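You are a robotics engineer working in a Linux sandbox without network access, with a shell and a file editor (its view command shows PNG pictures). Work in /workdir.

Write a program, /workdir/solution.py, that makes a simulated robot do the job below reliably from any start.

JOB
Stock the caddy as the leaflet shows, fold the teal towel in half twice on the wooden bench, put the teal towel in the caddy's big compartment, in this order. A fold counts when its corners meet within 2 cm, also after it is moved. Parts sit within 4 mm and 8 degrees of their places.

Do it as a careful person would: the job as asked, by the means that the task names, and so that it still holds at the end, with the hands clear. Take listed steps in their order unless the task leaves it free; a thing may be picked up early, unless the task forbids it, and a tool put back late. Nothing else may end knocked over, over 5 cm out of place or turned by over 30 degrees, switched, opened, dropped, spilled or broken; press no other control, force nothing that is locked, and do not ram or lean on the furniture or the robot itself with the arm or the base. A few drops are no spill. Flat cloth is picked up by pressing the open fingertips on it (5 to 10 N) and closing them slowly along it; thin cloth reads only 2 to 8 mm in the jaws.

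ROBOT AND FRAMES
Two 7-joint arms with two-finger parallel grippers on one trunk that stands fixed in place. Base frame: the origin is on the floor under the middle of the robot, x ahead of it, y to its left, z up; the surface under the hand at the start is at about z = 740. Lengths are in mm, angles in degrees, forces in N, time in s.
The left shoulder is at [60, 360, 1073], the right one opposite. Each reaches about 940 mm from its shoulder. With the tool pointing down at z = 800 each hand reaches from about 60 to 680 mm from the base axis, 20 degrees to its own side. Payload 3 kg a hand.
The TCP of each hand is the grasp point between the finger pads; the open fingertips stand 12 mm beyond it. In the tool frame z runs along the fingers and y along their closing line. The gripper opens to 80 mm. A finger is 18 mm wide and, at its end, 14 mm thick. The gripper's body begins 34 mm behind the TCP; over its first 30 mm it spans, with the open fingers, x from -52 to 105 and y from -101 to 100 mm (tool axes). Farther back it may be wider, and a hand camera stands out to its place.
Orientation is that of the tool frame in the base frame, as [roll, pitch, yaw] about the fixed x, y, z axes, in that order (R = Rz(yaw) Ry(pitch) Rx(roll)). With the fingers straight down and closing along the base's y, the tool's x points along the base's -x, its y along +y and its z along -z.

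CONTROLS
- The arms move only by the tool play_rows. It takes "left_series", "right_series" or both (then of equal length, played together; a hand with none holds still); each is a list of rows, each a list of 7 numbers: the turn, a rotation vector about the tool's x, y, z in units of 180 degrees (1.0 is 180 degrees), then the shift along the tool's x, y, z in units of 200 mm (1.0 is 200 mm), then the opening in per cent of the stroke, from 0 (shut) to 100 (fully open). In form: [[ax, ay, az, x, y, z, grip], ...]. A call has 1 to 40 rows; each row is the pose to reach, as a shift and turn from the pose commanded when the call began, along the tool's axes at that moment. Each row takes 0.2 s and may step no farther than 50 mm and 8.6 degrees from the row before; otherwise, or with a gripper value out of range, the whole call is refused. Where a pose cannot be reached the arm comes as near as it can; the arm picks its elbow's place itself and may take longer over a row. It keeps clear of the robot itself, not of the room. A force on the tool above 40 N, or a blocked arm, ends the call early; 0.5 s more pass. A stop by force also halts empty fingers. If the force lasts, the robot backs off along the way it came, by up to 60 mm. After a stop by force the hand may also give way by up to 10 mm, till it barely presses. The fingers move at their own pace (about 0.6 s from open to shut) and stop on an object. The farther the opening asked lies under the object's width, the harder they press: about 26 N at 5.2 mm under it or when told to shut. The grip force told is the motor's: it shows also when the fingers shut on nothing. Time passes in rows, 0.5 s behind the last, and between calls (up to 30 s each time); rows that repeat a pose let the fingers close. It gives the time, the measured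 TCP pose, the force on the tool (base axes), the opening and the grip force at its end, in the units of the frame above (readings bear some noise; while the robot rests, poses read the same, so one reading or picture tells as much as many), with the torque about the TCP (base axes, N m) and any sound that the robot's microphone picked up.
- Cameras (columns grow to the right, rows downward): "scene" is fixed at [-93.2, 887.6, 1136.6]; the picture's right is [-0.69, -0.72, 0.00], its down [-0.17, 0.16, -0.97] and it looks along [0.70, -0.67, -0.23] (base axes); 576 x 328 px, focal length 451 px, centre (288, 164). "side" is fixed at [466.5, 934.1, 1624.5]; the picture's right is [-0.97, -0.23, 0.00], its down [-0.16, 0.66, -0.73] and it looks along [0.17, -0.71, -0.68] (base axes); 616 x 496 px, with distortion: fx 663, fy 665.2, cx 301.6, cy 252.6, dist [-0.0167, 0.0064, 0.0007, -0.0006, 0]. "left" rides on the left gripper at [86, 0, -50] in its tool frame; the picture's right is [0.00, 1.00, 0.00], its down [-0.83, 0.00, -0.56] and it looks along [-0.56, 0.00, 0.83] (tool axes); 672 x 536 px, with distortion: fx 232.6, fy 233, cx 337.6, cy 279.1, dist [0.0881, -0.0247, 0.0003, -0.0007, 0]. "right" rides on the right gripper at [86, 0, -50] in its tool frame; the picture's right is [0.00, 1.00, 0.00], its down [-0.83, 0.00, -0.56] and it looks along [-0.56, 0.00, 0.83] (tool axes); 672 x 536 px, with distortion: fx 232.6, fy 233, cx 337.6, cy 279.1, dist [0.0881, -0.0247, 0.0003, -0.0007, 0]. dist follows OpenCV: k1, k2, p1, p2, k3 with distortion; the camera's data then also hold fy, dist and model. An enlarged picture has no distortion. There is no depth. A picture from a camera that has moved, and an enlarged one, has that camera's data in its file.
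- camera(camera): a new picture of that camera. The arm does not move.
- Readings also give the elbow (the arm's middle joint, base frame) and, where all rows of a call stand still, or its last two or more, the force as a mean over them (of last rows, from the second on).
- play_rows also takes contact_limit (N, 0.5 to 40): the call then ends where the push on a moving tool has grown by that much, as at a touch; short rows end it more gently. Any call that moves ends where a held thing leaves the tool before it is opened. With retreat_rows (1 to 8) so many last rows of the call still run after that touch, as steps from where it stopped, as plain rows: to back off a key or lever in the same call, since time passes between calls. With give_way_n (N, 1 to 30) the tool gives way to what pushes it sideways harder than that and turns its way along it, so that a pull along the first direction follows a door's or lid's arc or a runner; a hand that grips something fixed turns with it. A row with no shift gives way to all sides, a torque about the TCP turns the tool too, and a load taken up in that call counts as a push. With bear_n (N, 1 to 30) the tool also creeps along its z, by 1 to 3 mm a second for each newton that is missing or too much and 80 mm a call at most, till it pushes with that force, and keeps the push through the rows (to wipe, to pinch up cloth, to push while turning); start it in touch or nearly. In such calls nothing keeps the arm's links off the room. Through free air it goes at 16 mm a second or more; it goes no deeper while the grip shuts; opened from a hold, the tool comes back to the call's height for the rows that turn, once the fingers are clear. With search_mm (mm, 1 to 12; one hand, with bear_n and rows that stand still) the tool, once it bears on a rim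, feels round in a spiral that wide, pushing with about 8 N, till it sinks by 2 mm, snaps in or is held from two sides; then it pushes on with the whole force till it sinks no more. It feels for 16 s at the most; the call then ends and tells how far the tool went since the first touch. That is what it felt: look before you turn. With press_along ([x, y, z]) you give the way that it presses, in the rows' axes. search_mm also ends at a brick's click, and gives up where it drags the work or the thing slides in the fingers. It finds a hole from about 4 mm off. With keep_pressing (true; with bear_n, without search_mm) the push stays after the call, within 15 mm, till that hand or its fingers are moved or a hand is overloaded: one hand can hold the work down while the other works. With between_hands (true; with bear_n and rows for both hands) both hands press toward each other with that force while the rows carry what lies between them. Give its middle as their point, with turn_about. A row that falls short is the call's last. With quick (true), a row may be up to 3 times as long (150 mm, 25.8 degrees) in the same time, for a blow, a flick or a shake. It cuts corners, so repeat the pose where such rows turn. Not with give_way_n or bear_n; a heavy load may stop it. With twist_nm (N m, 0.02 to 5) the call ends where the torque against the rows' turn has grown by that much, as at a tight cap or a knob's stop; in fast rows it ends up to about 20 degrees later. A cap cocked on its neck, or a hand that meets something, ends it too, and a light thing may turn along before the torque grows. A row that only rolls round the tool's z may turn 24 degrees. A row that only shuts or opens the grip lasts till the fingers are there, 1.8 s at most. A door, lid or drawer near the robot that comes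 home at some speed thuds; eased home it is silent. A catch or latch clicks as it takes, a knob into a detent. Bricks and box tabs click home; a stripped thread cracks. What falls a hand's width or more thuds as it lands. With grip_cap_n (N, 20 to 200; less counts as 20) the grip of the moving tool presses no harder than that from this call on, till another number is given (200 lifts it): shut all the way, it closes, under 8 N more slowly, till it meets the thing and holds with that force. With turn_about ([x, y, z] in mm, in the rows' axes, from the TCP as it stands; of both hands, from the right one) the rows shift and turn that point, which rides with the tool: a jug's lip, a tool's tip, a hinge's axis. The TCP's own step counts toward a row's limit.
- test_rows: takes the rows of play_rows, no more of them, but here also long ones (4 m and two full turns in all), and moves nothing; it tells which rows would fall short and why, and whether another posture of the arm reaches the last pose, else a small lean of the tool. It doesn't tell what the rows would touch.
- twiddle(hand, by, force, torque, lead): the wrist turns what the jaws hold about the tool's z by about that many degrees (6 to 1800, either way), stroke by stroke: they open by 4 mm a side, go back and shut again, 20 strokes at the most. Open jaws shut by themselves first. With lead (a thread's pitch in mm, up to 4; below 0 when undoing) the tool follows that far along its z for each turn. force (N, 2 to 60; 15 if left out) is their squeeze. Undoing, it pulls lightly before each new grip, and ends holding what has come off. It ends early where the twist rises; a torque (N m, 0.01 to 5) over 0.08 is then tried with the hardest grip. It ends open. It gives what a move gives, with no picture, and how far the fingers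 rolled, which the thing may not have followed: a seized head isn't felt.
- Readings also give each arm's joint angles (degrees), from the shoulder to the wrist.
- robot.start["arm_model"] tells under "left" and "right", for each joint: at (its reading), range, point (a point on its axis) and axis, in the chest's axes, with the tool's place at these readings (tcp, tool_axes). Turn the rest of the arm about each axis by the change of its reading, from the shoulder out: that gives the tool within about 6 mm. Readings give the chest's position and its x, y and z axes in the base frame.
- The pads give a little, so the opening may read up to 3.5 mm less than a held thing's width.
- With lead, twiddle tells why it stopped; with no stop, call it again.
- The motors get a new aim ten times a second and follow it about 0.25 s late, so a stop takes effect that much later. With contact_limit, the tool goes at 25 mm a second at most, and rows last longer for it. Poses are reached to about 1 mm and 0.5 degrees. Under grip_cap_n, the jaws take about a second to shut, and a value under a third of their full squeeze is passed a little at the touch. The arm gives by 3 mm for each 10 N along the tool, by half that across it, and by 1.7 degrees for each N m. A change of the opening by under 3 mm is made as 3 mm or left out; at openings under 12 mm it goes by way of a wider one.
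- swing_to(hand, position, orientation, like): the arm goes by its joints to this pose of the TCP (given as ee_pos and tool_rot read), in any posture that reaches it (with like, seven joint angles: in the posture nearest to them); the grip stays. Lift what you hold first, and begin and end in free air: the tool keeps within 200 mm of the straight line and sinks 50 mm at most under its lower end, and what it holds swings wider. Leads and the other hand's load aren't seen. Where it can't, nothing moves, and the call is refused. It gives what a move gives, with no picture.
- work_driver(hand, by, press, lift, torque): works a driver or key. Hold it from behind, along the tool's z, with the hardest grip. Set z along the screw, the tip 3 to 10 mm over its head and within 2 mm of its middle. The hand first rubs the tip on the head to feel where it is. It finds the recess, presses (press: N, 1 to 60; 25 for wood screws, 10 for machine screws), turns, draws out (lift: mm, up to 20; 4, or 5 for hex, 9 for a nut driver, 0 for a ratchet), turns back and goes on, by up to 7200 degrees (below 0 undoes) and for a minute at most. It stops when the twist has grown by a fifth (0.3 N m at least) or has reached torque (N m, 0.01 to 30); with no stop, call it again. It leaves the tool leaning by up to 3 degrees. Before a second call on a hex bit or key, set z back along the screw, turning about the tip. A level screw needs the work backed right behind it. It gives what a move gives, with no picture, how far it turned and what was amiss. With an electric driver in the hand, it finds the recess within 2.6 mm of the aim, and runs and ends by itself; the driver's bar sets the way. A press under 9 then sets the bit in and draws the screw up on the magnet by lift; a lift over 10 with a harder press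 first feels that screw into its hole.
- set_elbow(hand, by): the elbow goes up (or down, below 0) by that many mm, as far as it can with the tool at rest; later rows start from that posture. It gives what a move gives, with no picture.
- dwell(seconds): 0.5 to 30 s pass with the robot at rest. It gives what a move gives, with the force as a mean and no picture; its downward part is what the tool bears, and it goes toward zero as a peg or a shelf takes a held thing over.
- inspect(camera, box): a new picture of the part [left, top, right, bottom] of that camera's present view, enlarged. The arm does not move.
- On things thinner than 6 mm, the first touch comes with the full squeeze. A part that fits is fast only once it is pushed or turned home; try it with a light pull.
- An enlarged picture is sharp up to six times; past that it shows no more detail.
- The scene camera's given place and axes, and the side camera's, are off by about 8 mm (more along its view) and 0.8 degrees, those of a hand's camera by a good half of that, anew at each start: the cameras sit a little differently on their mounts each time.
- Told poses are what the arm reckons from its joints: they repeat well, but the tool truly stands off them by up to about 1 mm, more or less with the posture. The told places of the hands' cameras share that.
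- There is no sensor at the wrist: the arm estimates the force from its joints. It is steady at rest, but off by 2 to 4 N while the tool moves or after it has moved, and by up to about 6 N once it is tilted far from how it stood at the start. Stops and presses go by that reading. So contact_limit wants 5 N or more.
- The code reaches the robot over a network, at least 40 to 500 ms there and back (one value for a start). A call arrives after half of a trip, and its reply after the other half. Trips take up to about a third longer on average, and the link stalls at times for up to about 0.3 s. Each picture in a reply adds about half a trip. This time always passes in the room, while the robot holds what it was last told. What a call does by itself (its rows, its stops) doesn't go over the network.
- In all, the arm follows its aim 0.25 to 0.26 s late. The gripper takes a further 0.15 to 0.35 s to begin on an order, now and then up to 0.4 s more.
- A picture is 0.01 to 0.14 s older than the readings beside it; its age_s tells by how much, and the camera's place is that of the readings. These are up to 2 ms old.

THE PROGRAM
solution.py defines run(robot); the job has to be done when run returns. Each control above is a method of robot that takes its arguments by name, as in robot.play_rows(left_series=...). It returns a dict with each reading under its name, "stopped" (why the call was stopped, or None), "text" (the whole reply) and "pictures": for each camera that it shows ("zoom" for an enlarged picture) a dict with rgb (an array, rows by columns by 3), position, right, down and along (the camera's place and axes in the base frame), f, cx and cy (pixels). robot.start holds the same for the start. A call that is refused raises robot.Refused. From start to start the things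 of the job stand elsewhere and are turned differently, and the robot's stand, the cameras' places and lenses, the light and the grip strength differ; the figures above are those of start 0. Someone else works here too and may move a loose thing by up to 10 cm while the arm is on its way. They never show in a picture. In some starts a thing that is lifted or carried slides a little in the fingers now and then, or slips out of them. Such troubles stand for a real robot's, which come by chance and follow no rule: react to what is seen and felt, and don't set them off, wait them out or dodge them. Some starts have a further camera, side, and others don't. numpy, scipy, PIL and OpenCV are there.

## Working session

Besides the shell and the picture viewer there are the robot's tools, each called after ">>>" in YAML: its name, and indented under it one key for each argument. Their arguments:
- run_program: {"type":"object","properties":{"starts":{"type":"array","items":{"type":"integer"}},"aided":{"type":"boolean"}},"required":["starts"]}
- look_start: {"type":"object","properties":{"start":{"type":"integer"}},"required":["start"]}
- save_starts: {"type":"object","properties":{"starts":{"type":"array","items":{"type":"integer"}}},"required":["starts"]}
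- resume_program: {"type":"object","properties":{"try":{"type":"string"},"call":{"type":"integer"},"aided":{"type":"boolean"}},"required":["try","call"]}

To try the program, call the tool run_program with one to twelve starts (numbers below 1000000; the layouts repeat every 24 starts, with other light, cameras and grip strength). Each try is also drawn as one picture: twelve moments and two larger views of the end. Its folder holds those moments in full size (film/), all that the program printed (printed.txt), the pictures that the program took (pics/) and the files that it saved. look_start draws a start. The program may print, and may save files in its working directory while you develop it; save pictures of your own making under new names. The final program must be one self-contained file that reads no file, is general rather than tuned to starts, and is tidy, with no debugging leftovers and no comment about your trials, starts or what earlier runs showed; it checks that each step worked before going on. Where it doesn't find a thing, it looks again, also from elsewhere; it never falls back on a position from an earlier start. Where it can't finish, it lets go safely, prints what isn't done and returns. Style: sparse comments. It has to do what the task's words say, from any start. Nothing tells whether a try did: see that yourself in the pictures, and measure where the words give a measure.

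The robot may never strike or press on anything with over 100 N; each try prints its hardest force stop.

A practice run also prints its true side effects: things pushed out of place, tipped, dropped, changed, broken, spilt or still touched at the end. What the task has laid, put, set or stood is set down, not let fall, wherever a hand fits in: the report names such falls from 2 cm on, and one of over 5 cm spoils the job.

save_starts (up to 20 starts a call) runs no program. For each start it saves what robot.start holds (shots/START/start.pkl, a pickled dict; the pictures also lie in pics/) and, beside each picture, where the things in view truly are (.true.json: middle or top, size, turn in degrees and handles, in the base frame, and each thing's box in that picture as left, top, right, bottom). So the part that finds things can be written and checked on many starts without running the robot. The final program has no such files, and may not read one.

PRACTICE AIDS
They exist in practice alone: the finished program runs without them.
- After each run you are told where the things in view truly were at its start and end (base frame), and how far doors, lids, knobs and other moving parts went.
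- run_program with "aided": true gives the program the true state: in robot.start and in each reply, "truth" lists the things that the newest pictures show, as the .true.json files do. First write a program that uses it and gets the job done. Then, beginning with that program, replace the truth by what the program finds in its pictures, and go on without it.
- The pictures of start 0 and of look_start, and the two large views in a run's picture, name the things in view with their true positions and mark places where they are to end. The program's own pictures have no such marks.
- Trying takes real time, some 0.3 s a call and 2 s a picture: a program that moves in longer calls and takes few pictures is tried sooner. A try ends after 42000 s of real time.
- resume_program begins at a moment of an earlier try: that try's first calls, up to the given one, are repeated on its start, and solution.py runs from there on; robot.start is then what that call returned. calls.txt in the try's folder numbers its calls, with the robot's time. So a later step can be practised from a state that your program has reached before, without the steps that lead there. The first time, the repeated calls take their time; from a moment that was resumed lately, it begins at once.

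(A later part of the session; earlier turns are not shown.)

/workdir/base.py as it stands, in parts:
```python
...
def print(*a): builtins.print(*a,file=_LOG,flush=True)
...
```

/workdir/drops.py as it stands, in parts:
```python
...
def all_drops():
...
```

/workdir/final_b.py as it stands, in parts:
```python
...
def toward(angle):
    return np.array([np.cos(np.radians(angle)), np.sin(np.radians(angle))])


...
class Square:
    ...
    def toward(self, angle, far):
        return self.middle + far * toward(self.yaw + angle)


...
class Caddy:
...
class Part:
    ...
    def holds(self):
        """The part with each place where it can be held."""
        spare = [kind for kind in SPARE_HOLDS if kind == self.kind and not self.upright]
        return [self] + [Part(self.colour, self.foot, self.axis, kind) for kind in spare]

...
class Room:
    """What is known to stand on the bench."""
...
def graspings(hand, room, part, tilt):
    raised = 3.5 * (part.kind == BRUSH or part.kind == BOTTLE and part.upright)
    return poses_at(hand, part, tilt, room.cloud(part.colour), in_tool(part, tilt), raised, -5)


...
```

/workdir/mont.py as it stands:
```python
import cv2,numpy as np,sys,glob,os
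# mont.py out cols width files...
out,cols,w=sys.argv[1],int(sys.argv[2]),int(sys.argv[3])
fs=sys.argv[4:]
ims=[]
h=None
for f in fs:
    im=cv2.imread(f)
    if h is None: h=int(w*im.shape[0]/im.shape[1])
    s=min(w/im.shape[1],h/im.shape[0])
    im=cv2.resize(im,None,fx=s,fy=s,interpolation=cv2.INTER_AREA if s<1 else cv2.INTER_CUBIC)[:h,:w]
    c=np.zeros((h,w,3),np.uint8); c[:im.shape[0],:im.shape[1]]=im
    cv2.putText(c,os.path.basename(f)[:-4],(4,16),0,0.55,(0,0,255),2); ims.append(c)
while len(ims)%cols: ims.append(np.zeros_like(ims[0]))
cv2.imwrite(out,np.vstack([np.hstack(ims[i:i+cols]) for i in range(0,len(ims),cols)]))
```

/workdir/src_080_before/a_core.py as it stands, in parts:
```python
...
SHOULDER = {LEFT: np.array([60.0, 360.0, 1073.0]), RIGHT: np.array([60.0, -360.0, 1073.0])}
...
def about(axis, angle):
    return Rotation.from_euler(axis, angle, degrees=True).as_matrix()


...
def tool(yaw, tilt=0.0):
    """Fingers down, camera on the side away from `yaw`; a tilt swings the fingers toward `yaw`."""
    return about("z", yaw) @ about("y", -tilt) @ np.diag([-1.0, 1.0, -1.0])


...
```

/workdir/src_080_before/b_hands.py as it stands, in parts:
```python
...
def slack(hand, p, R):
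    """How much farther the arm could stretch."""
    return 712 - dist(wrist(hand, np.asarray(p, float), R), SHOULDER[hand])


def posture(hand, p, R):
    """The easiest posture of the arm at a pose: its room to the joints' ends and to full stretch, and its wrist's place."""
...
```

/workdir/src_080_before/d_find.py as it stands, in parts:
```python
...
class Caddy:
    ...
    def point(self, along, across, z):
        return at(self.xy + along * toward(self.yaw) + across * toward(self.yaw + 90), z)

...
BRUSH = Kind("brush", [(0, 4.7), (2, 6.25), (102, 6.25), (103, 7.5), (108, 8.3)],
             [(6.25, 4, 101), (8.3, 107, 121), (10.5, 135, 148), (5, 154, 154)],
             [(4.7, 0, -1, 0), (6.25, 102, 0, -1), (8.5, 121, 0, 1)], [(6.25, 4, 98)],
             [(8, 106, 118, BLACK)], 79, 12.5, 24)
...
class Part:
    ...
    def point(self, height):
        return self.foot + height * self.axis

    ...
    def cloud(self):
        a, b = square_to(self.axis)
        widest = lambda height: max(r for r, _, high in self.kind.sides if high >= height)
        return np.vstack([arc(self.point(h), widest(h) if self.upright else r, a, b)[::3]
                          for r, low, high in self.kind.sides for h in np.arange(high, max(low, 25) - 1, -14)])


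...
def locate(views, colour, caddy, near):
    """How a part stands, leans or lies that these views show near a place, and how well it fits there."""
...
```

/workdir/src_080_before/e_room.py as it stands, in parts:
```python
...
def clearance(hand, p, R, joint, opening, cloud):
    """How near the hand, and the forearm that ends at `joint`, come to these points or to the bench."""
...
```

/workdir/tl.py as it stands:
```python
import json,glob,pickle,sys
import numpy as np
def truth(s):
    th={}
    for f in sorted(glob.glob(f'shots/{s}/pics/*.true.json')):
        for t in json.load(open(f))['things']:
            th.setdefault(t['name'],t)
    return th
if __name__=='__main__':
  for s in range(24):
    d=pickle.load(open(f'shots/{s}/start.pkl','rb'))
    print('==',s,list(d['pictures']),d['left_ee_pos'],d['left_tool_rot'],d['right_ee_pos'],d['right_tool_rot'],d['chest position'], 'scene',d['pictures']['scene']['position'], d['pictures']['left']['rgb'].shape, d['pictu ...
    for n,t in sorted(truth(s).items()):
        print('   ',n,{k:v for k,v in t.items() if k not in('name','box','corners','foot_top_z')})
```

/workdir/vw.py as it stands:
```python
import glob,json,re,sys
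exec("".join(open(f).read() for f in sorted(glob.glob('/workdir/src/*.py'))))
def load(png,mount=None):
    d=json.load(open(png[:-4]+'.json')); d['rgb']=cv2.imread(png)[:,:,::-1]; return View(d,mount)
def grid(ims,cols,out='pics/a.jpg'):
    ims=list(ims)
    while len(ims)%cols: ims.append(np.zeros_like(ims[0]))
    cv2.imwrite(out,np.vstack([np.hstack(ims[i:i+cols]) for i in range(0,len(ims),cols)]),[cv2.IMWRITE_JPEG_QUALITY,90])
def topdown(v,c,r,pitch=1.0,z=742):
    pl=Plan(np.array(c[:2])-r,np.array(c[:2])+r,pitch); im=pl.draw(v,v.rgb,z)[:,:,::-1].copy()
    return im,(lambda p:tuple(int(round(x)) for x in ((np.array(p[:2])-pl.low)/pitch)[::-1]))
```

```bash
cd /workdir && cat > t_far.py <<'E'
import importlib.util, numpy as np, sys
spec=importlib.util.spec_from_file_location('s','final_b.py'); s=importlib.util.module_from_spec(spec); spec.loader.exec_module(s)
from itertools import product
def mk(leaf=None):
    room=s.Room(np.array([530.,-520.]), s.Caddy((713,70),-76)); room.stocked=['green']
    room.parts={'blue':s.Part('blue',(858,301,744)),'purple':s.Part('purple',(784,299,744))}
    if leaf is not None: room.leaflet=room.leaflet+(leaf,0,0)
    return room
ax=np.r_[s.toward(-47),0]
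part=s.Part('yellow',np.array([924,82,747.])-77*ax,ax)
print(part.foot)
for leaf in (0,40,70,500):
    room=mk(leaf)
    for held in part.holds():
        out=[]
        for hand,tilt in product(s.SHOULDER,(62,90,-90,110,-110,130,-130,140,-140)):
            g=s.graspings(hand,room,held,tilt)
            if g: out.append((hand,tilt,round(g[0][0],1)))
        print(leaf,held.kind.held_at,out)
E
python3 t_far.py; grep -h "caddy leaflet middle" -r runs/080_*/printed.txt | head -2; python3 mont.py m.png 3 640 runs/080_start1040/pics/{060,065,079,081,084,086}_left.png
```

```text
[871.48612628 138.31423502 747.        ]
0 79 []
0 52 []
0 24 []
40 79 []
40 52 []
40 24 []
70 79 []
70 52 []
70 24 []
500 79 []
500 52 []
500 24 []
```

View /workdir/m.png

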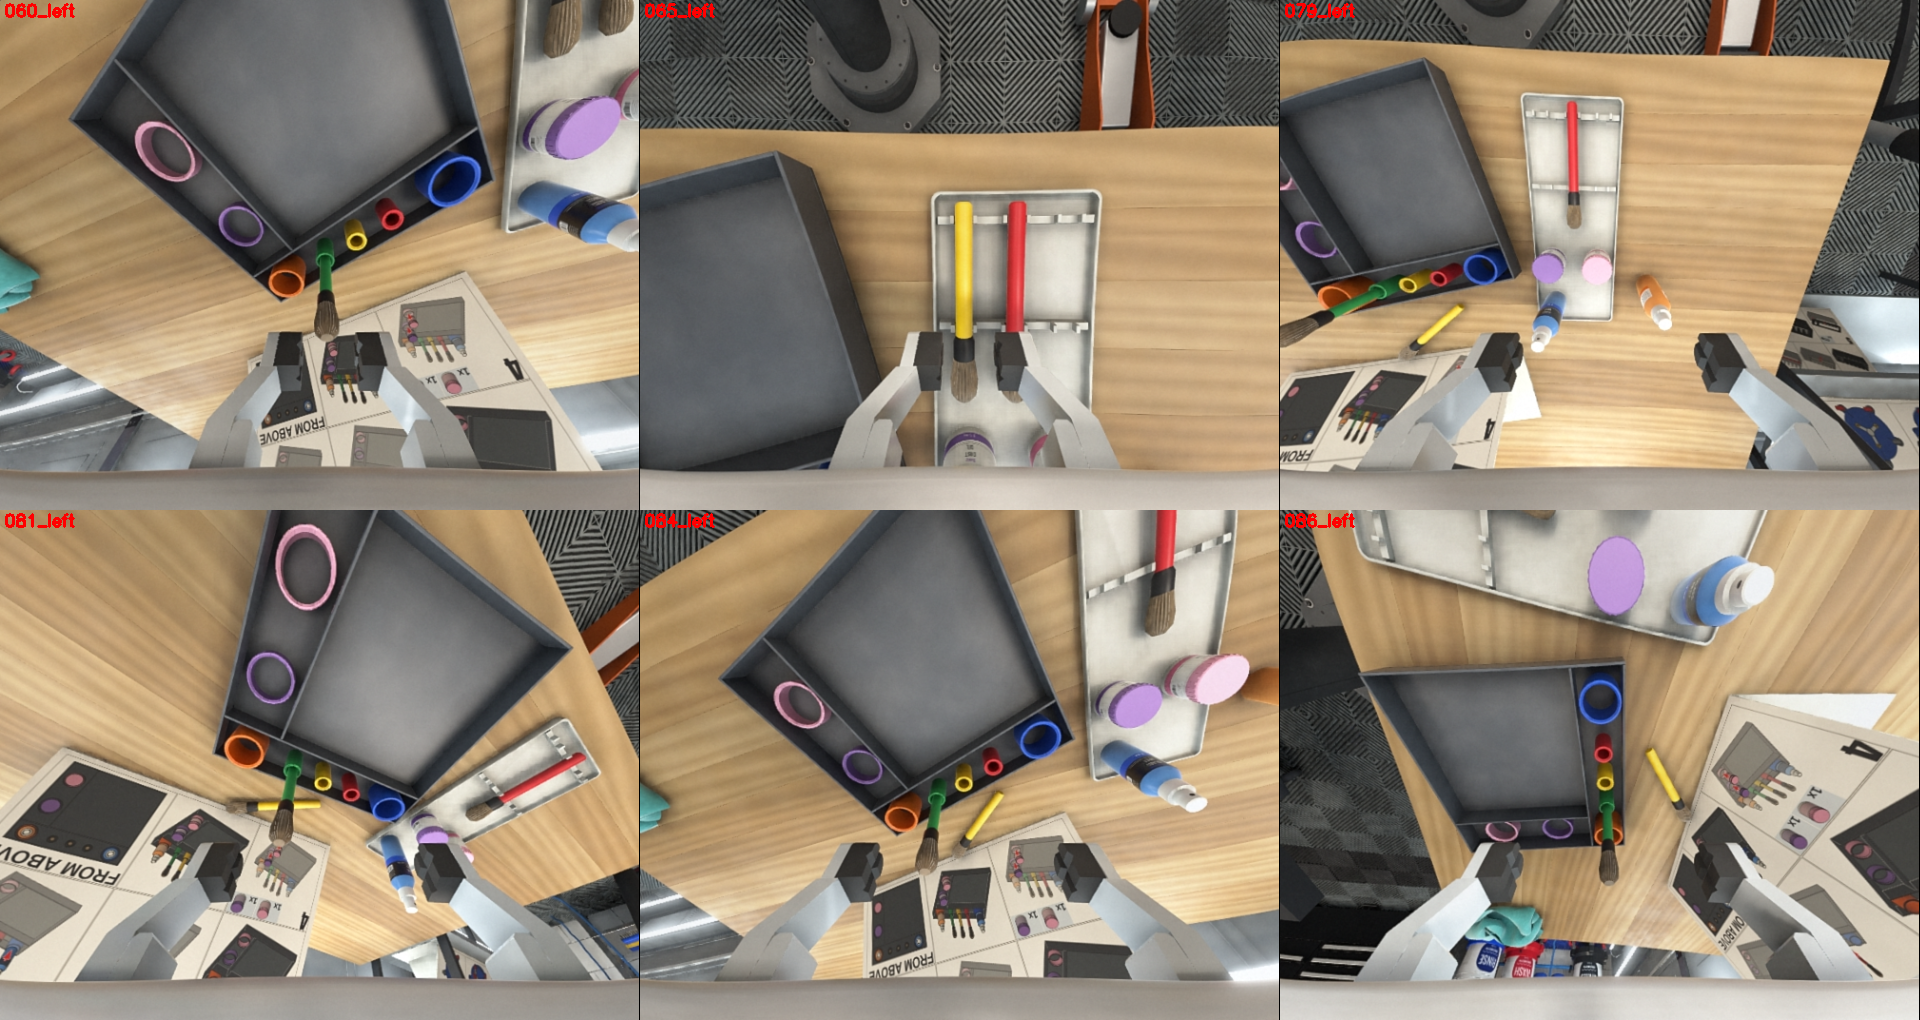

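```bash
cd /workdir && cat >> t_far.py <<'E'
print('--- raw search')
room=mk(70); cloud=room.cloud('yellow')
res=[]
for h in (10,16,24,40):
  for hand in s.SHOULDER:
    for lean in range(0,70,5):
      for yaw in range(-80,20,5):
        for roll in (0,10,-10,20,-20):
          for flip in (0,1):
            R=s.about('z',yaw)@s.about('y',-lean)@s.about('x',roll)@s.tool(180*flip)
            p=part.point(h); p=p+s.UP*max(0,741-p[2]+np.abs(R[2])@(9,24,12))
            if abs(R[:,1]@ax)>0.3: continue
            if s.slack(hand,p,R)<-15: continue
            e,j=s.posture(hand,p,R)
            if e<-3: continue
            res.append((min(e,s.clearance(hand,p,R,j,24,cloud)),e,s.clearance(hand,p,R,j,24,cloud),h,hand,lean,yaw,roll,flip,p[2]))
res.sort(reverse=True)
for r in res[:14]: print(np.round(r[:3],1),r[3:-1],round(r[-1],1))
print(len(res))
E
python3 t_far.py | sed -n '/raw/,$p'; grep -n "def walls" -A8 src/d_find.py; grep -n "^WALL_Z\|^FLOOR_Z\|WALL_Z =\|WALL_Z,.*=\|^SOCKETS" -A3 src/*.py | head -20
```

```text
--- raw search
[-0.5 -0.3 -0.5] (10, 'left', 25, -20, -20, 1) 762.5
[-0.8  1.9 -0.8] (10, 'left', 30, -20, -20, 1) 762.4
[-0.9 -0.9  0.1] (24, 'left', 40, -45, -10, 1) 759.0
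[-1.  -1.  -0.8] (10, 'left', 35, -40, -10, 1) 759.3
[-1.3  1.  -1.3] (24, 'left', 45, -45, -10, 1) 758.7
[-1.4 -1.4  0.6] (16, 'left', 35, -45, -10, 1) 759.3
[-1.9  0.2 -1.9] (16, 'left', 40, -35, -20, 1) 761.7
[-1.9 -0.7 -1.9] (10, 'left', 40, -40, -20, 1) 761.7
[-1.9 -1.6 -1.9] (16, 'left', 30, -55, 0, 1) 755.9
[-2.   2.1 -2. ] (16, 'left', 40, -45, -10, 1) 759.0
[-2.1 -2.1  1.3] (10, 'left', 30, -25, -20, 1) 762.4
[-2.2  0.3 -2.2] (10, 'left', 35, -45, -10, 1) 759.3
[-2.2 -2.2 -0.5] (10, 'left', 30, -35, -10, 1) 759.3
[-2.3 -2.  -2.3] (16, 'left', 25, -20, -20, 1) 762.5
2160
135:    def walls(self, aside=0.0):
136-        return [stroke(*[self.point(*(end + aside * leftward(unit(np.subtract(b, a)))), WALL_Z) for end in (a, b)], 11)
137-                for a, b in WALLS]
138-
139-    def fitted(self, view, step=1.5, count=4):
140-        edges = [edge for colour in SOCKETS for edge in self.mouth(colour)]
141-        edges += [(line, (-1, -1, -1)) for line in self.walls(1.25)]
142-        edges += [(line, None if i < 4 else (1, 1, 1)) for i, line in enumerate(self.walls(-1.25))]
143-        moves = [shift((1, 0, 0), step, count), shift((0, 1, 0), step, count), swivel(UP, step / 2.2, count)]
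src/d_find.py:109:SOCKETS = dict(red=(-45, 107, 785, 7.1, 11.5), yellow=(0, 107, 785, 7.1, 11.5), green=(45, 107, 785, 7.1, 11.5),
src/d_find.py-110-               blue=(-108, 107, 785, 19, 23), orange=(108, 107, 785, 19, 23),
src/d_find.py-111-               purple=(108, 20, 762, 22, 26), pink=(108, -76, 762, 22, 26))
src/d_find.py-112-WALLS = [((-143.7, -133.6), (143.7, -133.6)), ((143.7, -133.6), (143.7, 133.6)), ((143.7, 133.6), (-143.7, 133.6)),
--
src/d_find.py:114:FLOOR_Z, WALL_Z, FUNNEL = 744.0, 774.0, 2.0
src/d_find.py-115-
src/d_find.py-116-
src/d_find.py-117-class Caddy:
```

```bash
cd /workdir && cat drops.py; python3 drops.py 2>&1 | tail -70 | cut -c1-200
```

```text
exec(open('/workdir/off.py').read())
def mkview(d):
    v=View.__new__(View); v.__dict__.update(d); v.known_slopes={}; v.rgb=np.ascontiguousarray(v.rgb[...,:3].astype(np.uint8)); return v
def all_drops():
    out=[]
    for f in sorted(glob.glob('runs/057_*/drops.pkl'),key=lambda f:int(f.split('start')[1].split('/')[0])):
        for d in pickle.load(open(f,'rb')):
            d['run']=f.split('start')[1].split('/')[0]
            for k in ('first','second'):
                d[k+'_poses']=[To(p,R) for _,p,R in d[k]]; d[k]=[mkview(v) for v,_,_ in d[k]]
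            d['caddy']=Caddy(*d['caddy']); out.append(d)
    return out
def label(im,t): cv2.putText(im,t,(3,14),0,.5,(0,0,255),1,cv2.LINE_AA); return im
```

```bash
cd /workdir && cat > t_far2.py <<'E'
exec(open('t_far.py').read().split("print(part.foot)")[0])
for pull,leaf in product((20,36,50,70),(0,70)):
    room=mk(leaf); room.caddy=s.Caddy((713-pull,70),-76)
    for held in part.holds()[1:]:
        out=[]
        for hand,tilt in product(s.SHOULDER,(62,90,-90,110,-110,130,-130,140,-140)):
            g=s.graspings(hand,room,held,tilt)
            if g: out.append((hand,tilt,round(g[0][0],1)))
        print(pull,leaf,held.kind.held_at,out)
E
python3 t_far2.py
```

```text
20 0 52 []
20 0 24 []
20 70 52 []
20 70 24 []
36 0 52 []
36 0 24 []
36 70 52 []
36 70 24 []
50 0 52 []
50 0 24 [('left', -130, np.float64(-3.7))]
50 70 52 []
50 70 24 [('left', -130, np.float64(-3.7))]
70 0 52 []
70 0 24 [('left', -130, np.float64(1.6)), ('left', -140, np.float64(-2.3))]
70 70 52 []
70 70 24 [('left', -130, np.float64(1.6)), ('left', -140, np.float64(-2.3))]
```

```bash
cd /workdir && cat off.py; python3 - <<'E'
exec(open('/workdir/drops.py').read())
D=all_drops(); print(len(D)); print(D[0].keys())
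for d in D[:3]: print({k:v for k,v in d.items() if k not in('first','second','first_poses','second_poses')})
E
ls runs | cut -d_ -f1 | uniq -c | tail -30 | tr '\n' ';'; ls runs/080_start1040 runs/068_* | head -30
```

```text
exec(open('/workdir/vw.py').read())
from tl import truth
import pickle,os
np.set_printoptions(precision=2,suppress=True,linewidth=170)
def cal(run,hand='left'):
    f=f'runs/{run}/cal_{hand}.pkl'
    if not os.path.exists(f):
        s=int(run.split('start')[1])%24; T=truth(s); c=Caddy(T['grey caddy']['centre'],T['grey caddy']['yaw'])
        fs=sorted(glob.glob(f'runs/{run}/pics/*_{hand}.png'))[2:6]
        m,c,miss=find_mount([load(x) for x in fs],c); pickle.dump((m,c.xy,c.yaw),open(f,'wb'))
    m,xy,yaw=pickle.load(open(f,'rb')); return m,Caddy(xy,yaw)
def tcp(v):
    A=np.array([[0,1,0],[-0.83,0,-0.56],[-0.56,0,0.83]],float).T; A=Rotation.from_matrix(A).as_matrix()
    R=v.told_axes@A.T; return To(v.told_at-R@CAMERA_AT,R)
def edge_off(v,p,n,span=2.5):
    t=np.arange(-span,span+.01,.05); prof=v.sample(cv2.GaussianBlur(v.rgb.astype(np.float32),(0,0),.6),(p+t[:,None]*n)[None])[0]
    g=ndimage.gaussian_filter1d(np.linalg.norm(np.gradient(prof,axis=0),axis=1),5); return t[g.argmax()]
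def zoom(v,c,r,lines=(),size=500):
    Z=size/(2*r); M=np.array([[Z,0,-(c[0]-r)*Z],[0,Z,-(c[1]-r)*Z]]); im=cv2.warpAffine(v.rgb[:,:,::-1].copy(),M,(size,size),flags=cv2.INTER_CUBIC)
    for l in lines:
        for q in (v.project(l)-c+r)*Z:
            if np.abs(q).max()<5000: cv2.circle(im,tuple(np.round(q*8).astype(int)),9,(255,0,255),-1,cv2.LINE_AA,3)
    return im
45
dict_keys(['colour', 'lost', 'truth', 'first', 'second', 'caddy', 'stocked', 'corner', 'parts', 'call', 'all', 'run', 'first_poses', 'second_poses'])
{'colour': 'green', 'lost': array([781.13,  42.91, 951.96]), 'truth': {'name': 'green brush', 'centre': [869.0, 34.0, 770.0], 'size': [21.0, 21.0, 154.0], 'yaw': 64.0, 'tilt': 107, 'foot_top_z': [734.0, 807.0]}, 'caddy': <__main__.Caddy object at 0x7fe1571d3770>, 'stocked': [], 'corner': array([ 519.89, -470.9 ]), 'parts': {'blue': (array([860.09, 350.14, 743.  ]), array([0., 0., 1.])), 'orange': (array([510.49, 608.03, 759.8 ]), array([ 0.08, -1.  ,  0.  ])), 'red': (array([576.05, 384.76, 758.  ]), array([1., 0., 0.])), 'pink': (array([786.79, 421.26, 744.  ]), array([0., 0., 1.])), 'purple': (array([788.39, 346.7 , 744.  ]), array([0., 0., 1.])), 'yellow': (array([576.13, 344.44, 758.  ]), array([1., 0., 0.]))}, 'call': 60, 'all': {'grey caddy': {'name': 'grey caddy', 'centre': [707.0, 93.0, 762.0], 'size': [290.0, 270.0, 45.0], 'yaw': -110.0, 'tilt': 0, 'foot_top_z': [740.0, 785.0]}, 'red brush': {'name': 'red brush', 'centre': [652.0, 385.0, 758.0], 'size': [21.0, 21.0, 154.0], 'yaw': -90.0, 'tilt': 90, 'foot_top_z': [748.0, 769.0]}, 'yellow brush': {'name': 'yellow brush', 'centre': [652.0, 345.0, 758.0], 'size': [21.0, 21.0, 154.0], 'yaw': -90.0, 'tilt': 90, 'foot_top_z': [748.0, 769.0]}, 'orange bottle': {'name': 'orange bottle', 'centre': [858.0, 419.0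, 805.0], 'size': [36.0, 35.0, 122.0], 'yaw': -90.0, 'tilt': 0, 'foot_top_z': [744.0, 866.0]}, 'blue bottle': {'name': 'blue bottle', 'centre': [858.0, 351.0, 805.0], 'size': [36.0, 35.0, 122.0], 'yaw': -90.0, 'tilt': 0, 'foot_top_z': [744.0, 866.0]}, 'purple jar': {'name': 'purple jar', 'centre': [784.0, 349.0, 768.0], 'size': [44.0, 43.0, 48.0], 'yaw': -90.0, 'tilt': 0, 'foot_top_z': [744.0, 792.0]}, 'pink jar': {'name': 'pink jar', 'centre': [784.0, 421.0, 768.0], 'size': [44.0, 43.0, 48.0], 'yaw': -90.0, 'tilt': 0, 'foot_top_z': [744.0, 792.0]}, 'teal towel': {'name': 'teal towel', 'centre': [691.0, -304.0, 759.0], 'corners': [[599.0, -356.0, 761.0], [757.0, -372.0, 758.0], [751.0, -234.0, 745.0], [552.0, -250.0, 741.0]], 'top_z': 794.0, 'own_corners': [[695.0, -267.0, 742.0], [781.0, -342.0, 741.0], [719.0, -344.0, 783.0], [552.0, -250.0, 741.0]], 'lies_open': 0.34}, 'wooden bench': {'name': 'wooden bench', 'top': [930.0, 150.0, 740.0], 'size': [1230.0, 810.0], 'yaw': -90.0}, "caddy's big compartment": {'name': "caddy's big compartment", 'top': [693.0, 135.0, 744.0], 'size': [214.0, 208.0], 'yaw': -110.0}, 'white drying tray': {'name': 'white drying tray', 'centre': [730.0, 385.0, 749.0], 'size': [130.0, 330.0, 19.0], 'yaw': -90.0, 'tilt': 0, 'foot_top_z': [740.0, 759.0]}, 'caddy leaflet': {'name': 'caddy leaflet', 'centre': [1059.0, 86.0, 873.0], 'size': [420.0, 193.0, 265.0], 'yaw': -90.0, 'tilt': 0, 'foot_top_z': [740.0, 1005.0]}, 'silver slat': {'name': 'silver slat', 'centre': [940.0, 448.0, 415.0], 'size': [52.0, 4.0, 22.0], 'yaw': -90.0, 'tilt': 0, 'foot_top_z': [404.0, 426.0]}, 'green brush': {'name': 'green brush', 'centre': [869.0, 34.0, 770.0], 'size': [21.0, 21.0, 154.0], 'yaw': 64.0, 'tilt': 107, 'foot_top_z': [734.0, 807.0]}}, 'run': '0'}
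{'colour': 'red', 'lost': array([753.66, 207.14, 955.69]), 'truth': {'name': 'red brush', 'centre': [761.0, 146.0, 770.0], 'size': [21.0, 21.0, 154.0], 'yaw': 107.0, 'tilt': 104, 'foot_top_z': [739.0, 801.0]}, 'caddy': <__main__.Caddy object at 0x7fe13cc00910>, 'stocked': ['yellow'], 'corner': array([ 519.89, -470.9 ]), 'parts': {'blue': (array([860.19, 350.14, 743.  ]), array([0., 0., 1.])), 'orange': (array([510.49, 608.03, 759.8 ]), array([ 0.08, -1.  ,  0.  ])), 'pink': (array([785.59, 421.04, 744.  ]), array([0., 0., 1.])), 'purple': (array([789.09, 346.6 , 744.  ]), array([0., 0., 1.])), 'yellow': (array([576.13, 344.5 , 758.  ]), array([1., 0., 0.]))}, 'call': 110, 'all': {'grey caddy': {'name': 'grey caddy', 'centre': [707.0, 93.0, 762.0], 'size': [290.0, 270.0, 45.0], 'yaw': -110.0, 'tilt': 0, 'foot_top_z': [740.0, 785.0]}, 'yellow brush': {'name': 'yellow brush', 'centre': [806.0, 56.0, 821.0], 'size': [21.0, 21.0, 154.0], 'yaw': -142.0, 'tilt': 0, 'foot_top_z': [744.0, 898.0]}, 'orange bottle': {'name': 'orange bottle', 'centre': [858.0, 419.0, 805.0], 'size': [36.0, 35.0, 122.0], 'yaw': -90.0, 'tilt': 0, 'foot_top_z': [744.0, 866.0]}, 'blue bottle': {'name': 'blue bottle', 'centre': [858.0, 351.0, 805.0], 'size': [36.0, 35.0, 122.0], 'yaw': -90.0, 'tilt': 0, 'foot_top_z': [744.0, 866.0]}, 'purple jar': {'name': 'purple jar', 'centre': [784.0, 349.0, 768.0], 'size': [44.0, 43.0, 48.0], 'yaw': -90.0, 'tilt': 0, 'foot_top_z': [744.0, 792.0]}, 'pink jar': {'name': 'pink jar', 'centre': [784.0, 421.0, 768.0], 'size': [44.0, 43.0, 48.0], 'yaw': -90.0, 'tilt': 0, 'foot_top_z': [744.0, 792.0]}, 'teal towel': {'name': 'teal towel', 'centre': [691.0, -304.0, 759.0], 'corners': [[599.0, -356.0, 761.0], [757.0, -372.0, 758.0], [751.0, -234.0, 745.0], [552.0, -250.0, 741.0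]], 'top_z': 794.0, 'own_corners': [[695.0, -267.0, 742.0], [781.0, -342.0, 741.0], [719.0, -344.0, 783.0], [552.0, -250.0, 741.0]], 'lies_open': 0.34}, 'wooden bench': {'name': 'wooden bench', 'top': [930.0, 150.0, 740.0], 'size': [1230.0, 810.0], 'yaw': -90.0}, "caddy's big compartment": {'name': "caddy's big compartment", 'top': [693.0, 135.0, 744.0], 'size': [214.0, 208.0], 'yaw': -110.0}, 'white drying tray': {'name': 'white drying tray', 'centre': [730.0, 385.0, 749.0], 'size': [130.0, 330.0, 19.0], 'yaw': -90.0, 'tilt': 0, 'foot_top_z': [740.0, 759.0]}, 'caddy leaflet': {'name': 'caddy leaflet', 'centre': [1059.0, 86.0, 873.0], 'size': [420.0, 193.0, 265.0], 'yaw': -90.0, 'tilt': 0, 'foot_top_z': [740.0, 1005.0]}, 'silver slat': {'name': 'silver slat', 'centre': [895.0, 448.0, 415.0], 'size': [52.0, 4.0, 22.0], 'yaw': -90.0, 'tilt': 0, 'foot_top_z': [404.0, 426.0]}, 'green brush': {'name': 'green brush', 'centre': [869.0, 34.0, 770.0], 'size': [21.0, 21.0, 154.0], 'yaw': 64.0, 'tilt': 107, 'foot_top_z': [734.0, 807.0]}, 'white vane': {'name': 'white vane', 'centre': [912.0, 24.0, 415.0], 'size': [132.0, 4.0, 22.0], 'yaw': -90.0, 'tilt': 0, 'foot_top_z': [404.0, 426.0]}, 'red thumb wheel': {'name': 'red thumb wheel', 'centre': [894.0, -94.0, 422.0], 'size': [30.0, 35.0, 36.0], 'yaw': -90.0, 'tilt': 5, 'foot_top_z': [402.0, 441.0]}, 'red brush': {'name': 'red brush', 'centre': [761.0, 146.0, 770.0], 'size': [21.0, 21.0, 154.0], 'yaw': 107.0, 'tilt': 104, 'foot_top_z': [739.0, 801.0]}}, 'run': '0'}
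{'colour': 'blue', 'lost': array([848.13, 221.18, 946.2 ]), 'truth': {'name': 'blue bottle', 'centre': [773.0, 245.0, 758.0], 'size': [36.0, 35.0, 122.0], 'yaw': 71.0, 'tilt': 90, 'foot_top_z': [734.0, 782.0]}, 'caddy': <__main__.Caddy object at 0x7fe13cc00a50>, 'stocked': ['yellow', 'orange'], 'corner': array([ 519.89, -470.9 ]), 'parts': {'orange': (array([860.39, 418.44, 743.  ]), array([0., 0., 1.])), 'pink': (array([785.75, 420.94, 744.  ]), array([0., 0., 1.])), 'purple': (array([789.33, 346.6 , 744.  ]), array([0., 0., 1.])), 'yellow': (array([576.13, 344.5 , 758.  ]), array([1., 0., 0.]))}, 'call': 172, 'all': {'grey caddy': {'name': 'grey caddy', 'centre': [707.0, 92.0, 762.0], 'size': [290.0, 270.0, 45.0], 'yaw': -110.0, 'tilt': 0, 'foot_top_z': [740.0, 785.0]}, 'yellow brush': {'name': 'yellow brush', 'centre': [806.0, 56.0, 821.0], 'size': [21.0, 21.0, 154.0], 'yaw': -142.0, 'tilt': 0, 'foot_top_z': [744.0, 898.0]}, 'orange bottle': {'name': 'orange bottle', 'centre': [770.0, -46.0, 805.0], 'size': [36.0, 35.0, 122.0], 'yaw': -132.0, 'tilt': 0, 'foot_top_z': [744.0, 866.0]}, 'purple jar': {'name': 'purple jar', 'centre': [768.0, 369.0, 768.0], 'size': [44.0, 43.0, 48.0], 'yaw': -100.0, 'tilt': 0, 'foot_top_z': [744.0, 792.0]}, 'pink jar': {'name': 'pink jar', 'centre': [784.0, 421.0, 768.0], 'size': [44.0, 43.0, 48.0], 'yaw': -90.0, 'tilt': 0, 'foot_top_z': [744.0, 792.0]}, 'teal towel': {'name': 'teal towel', 'centre': [691.0, -304.0, 759.0], 'corners': [[599.0, -356.0, 761.0], [757.0, -372.0, 758.0], [751.0, -234.0, 745.0], [552.0, -250.0, 741.0]], 'top_z': 794.0, 'own_corners': [[695.0, -267.0, 742.0], [781.0, -342.0, 741.0], [719.0, -344.0, 783.0], [552.0, -250.0, 741.0]], 'lies_open': 0.34}, 'wooden bench': {'name': 'wooden bench', 'top': [930.0, 150.0,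 740.0], 'size': [1230.0, 810.0], 'yaw': -90.0}, "caddy's big compartment": {'name': "caddy's big compartment", 'top': [693.0, 135.0, 744.0], 'size': [214.0, 208.0], 'yaw': -110.0}, 'white drying tray': {'name': 'white drying tray', 'centre': [730.0, 385.0, 749.0], 'size': [130.0, 330.0, 19.0], 'yaw': -90.0, 'tilt': 0, 'foot_top_z': [740.0, 759.0]}, 'caddy leaflet': {'name': 'caddy leaflet', 'centre': [1059.0, 86.0, 873.0], 'size': [420.0, 193.0, 265.0], 'yaw': -90.0, 'tilt': 0, 'foot_top_z': [740.0, 1005.0]}, 'silver slat': {'name': 'silver slat', 'centre': [895.0, 448.0, 415.0], 'size': [52.0, 4.0, 22.0], 'yaw': -90.0, 'tilt': 0, 'foot_top_z': [404.0, 426.0]}, 'green brush': {'name': 'green brush', 'centre': [869.0, 34.0, 770.0], 'size': [21.0, 21.0, 154.0], 'yaw': 66.0, 'tilt': 107, 'foot_top_z': [734.0, 807.0]}, 'white vane': {'name': 'white vane', 'centre': [912.0, 24.0, 415.0], 'size': [132.0, 4.0, 22.0], 'yaw': -90.0, 'tilt': 0, 'foot_top_z': [404.0, 426.0]}, 'red thumb wheel': {'name': 'red thumb wheel', 'centre': [894.0, -94.0, 422.0], 'size': [30.0, 35.0, 36.0], 'yaw': -90.0, 'tilt': 5, 'foot_top_z': [402.0, 441.0]}, 'red brush': {'name': 'red brush', 'centre': [761.0, 145.0, 770.0], 'size': [21.0, 21.0, 154.0], 'yaw': 107.0, 'tilt': 104, 'foot_top_z': [739.0, 801.0]}, 'blue bottle': {'name': 'blue bottle', 'centre': [773.0, 245.0, 758.0], 'size': [36.0, 35.0, 122.0], 'yaw': 71.0, 'tilt': 90, 'foot_top_z': [734.0, 782.0]}}, 'run': '0'}
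      8 051;      1 052;      1 053;      1 054;      1 055;     12 056;     12 057;     12 058;      1 059;     12 060;      1 061;      1 062;      1 063;      1 064;      1 065;     12 066;     12 067;     12 068;     12 069;     12 070;      1 071;      1 072;      1 073;      1 074;      1 075;      1 076;      1 077;      1 078;      1 079;     12 080;runs/068_start145:
calls.txt
film
film.png
jaws048.pkl
jaws075.pkl
jaws078.pkl
jaws094.pkl
jaws097.pkl
jaws113.pkl
jaws116.pkl
jaws132.pkl
jaws135.pkl
jaws151.pkl
jaws154.pkl
jaws170.pkl
jaws173.pkl
log.txt
pics
printed.txt
solution.py

runs/068_start146:
calls.txt
film
film.png
jaws048.pkl
jaws051.pkl
jaws067.pkl
jaws070.pkl
```

```bash
cd /workdir && cat vw.py | head -5; cat > t_far3.py <<'E'
exec(open('/workdir/drops.py').read())
from multiprocessing import Pool
D=all_drops()
def best(room,part):
    b=-9
    for held in part.holds():
        for hand,tilt in product(SHOULDER,(0,30,-30,62,-62,90,-90,110,-110,130,-130) if part.kind!=BRUSH else (62,90,-90,110,-110,130,-130)):
            g=graspings(hand,room,held,tilt)
            if g: b=max(b,g[0][0])
    return b
def one(i):
    d=D[i]; c=np.array(d['truth']['centre'])
    sc,part=locate(d['second'] or d['first'],d['colour'],d['caddy'],c[:2])
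    out=[]
    inside=np.abs((c[:2]-d['caddy'].xy)@about('z',d['caddy'].yaw)[:2,:2]).max()<145
    for pull in (0,36,70):
        room=Room(d['corner'],d['caddy']); room.stocked=d['stocked']; room.parts={k:Part(k,*v) for k,v in d['parts'].items() if k!=d['colour'] and v[0][0]>560}
        room.caddy=Caddy(d['caddy'].xy-(pull,0),d['caddy'].yaw)
        p=Part(part.colour,part.foot-(pull*inside,0,0),part.axis)
        out.append(round(best(room,p),1))
        if out[0]>1: break
    return d['run'],d['colour'],c,d['truth']['tilt'],'in' if inside else 'out',round(sc,1),out
with Pool(4) as P:
    R=P.map(one,range(len(D)))
print(len(R),'ok',sum(r[-1][0]>1 for r in R))
for r in R:
    if r[-1][0]<=1: print(*r)
E
time python3 t_far3.py 2>&1 | tail -30
```

```text
import glob,json,re,sys
exec("".join(open(f).read() for f in sorted(glob.glob('/workdir/src/*.py'))))
def load(png,mount=None):
    d=json.load(open(png[:-4]+'.json')); d['rgb']=cv2.imread(png)[:,:,::-1]; return View(d,mount)
def grid(ims,cols,out='pics/a.jpg'):
45 ok 39
13 yellow [859. 154. 771.] 108 out 3.6 [np.float64(-2.7), np.float64(-6.9), np.float64(5.6)]
13 orange [910. 169. 758.] 90 out 2.5 [-9, -9, -9]
16 blue [676. 137. 758.] 90 out 3.5 [np.float64(-0.3), np.float64(-0.4), np.float64(-3.4)]
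18 pink [775.  87. 779.] 96 in 3.7 [np.float64(0.1), np.float64(1.0), np.float64(1.0)]
20 red [917. 121. 749.] 88 out 2.5 [-9, -9, -9]
22 yellow [929. 156. 749.] 88 out 2.9 [-9, -9, -9]
real	2m56.671s
user	5m10.939s
sys	0m33.981s
```

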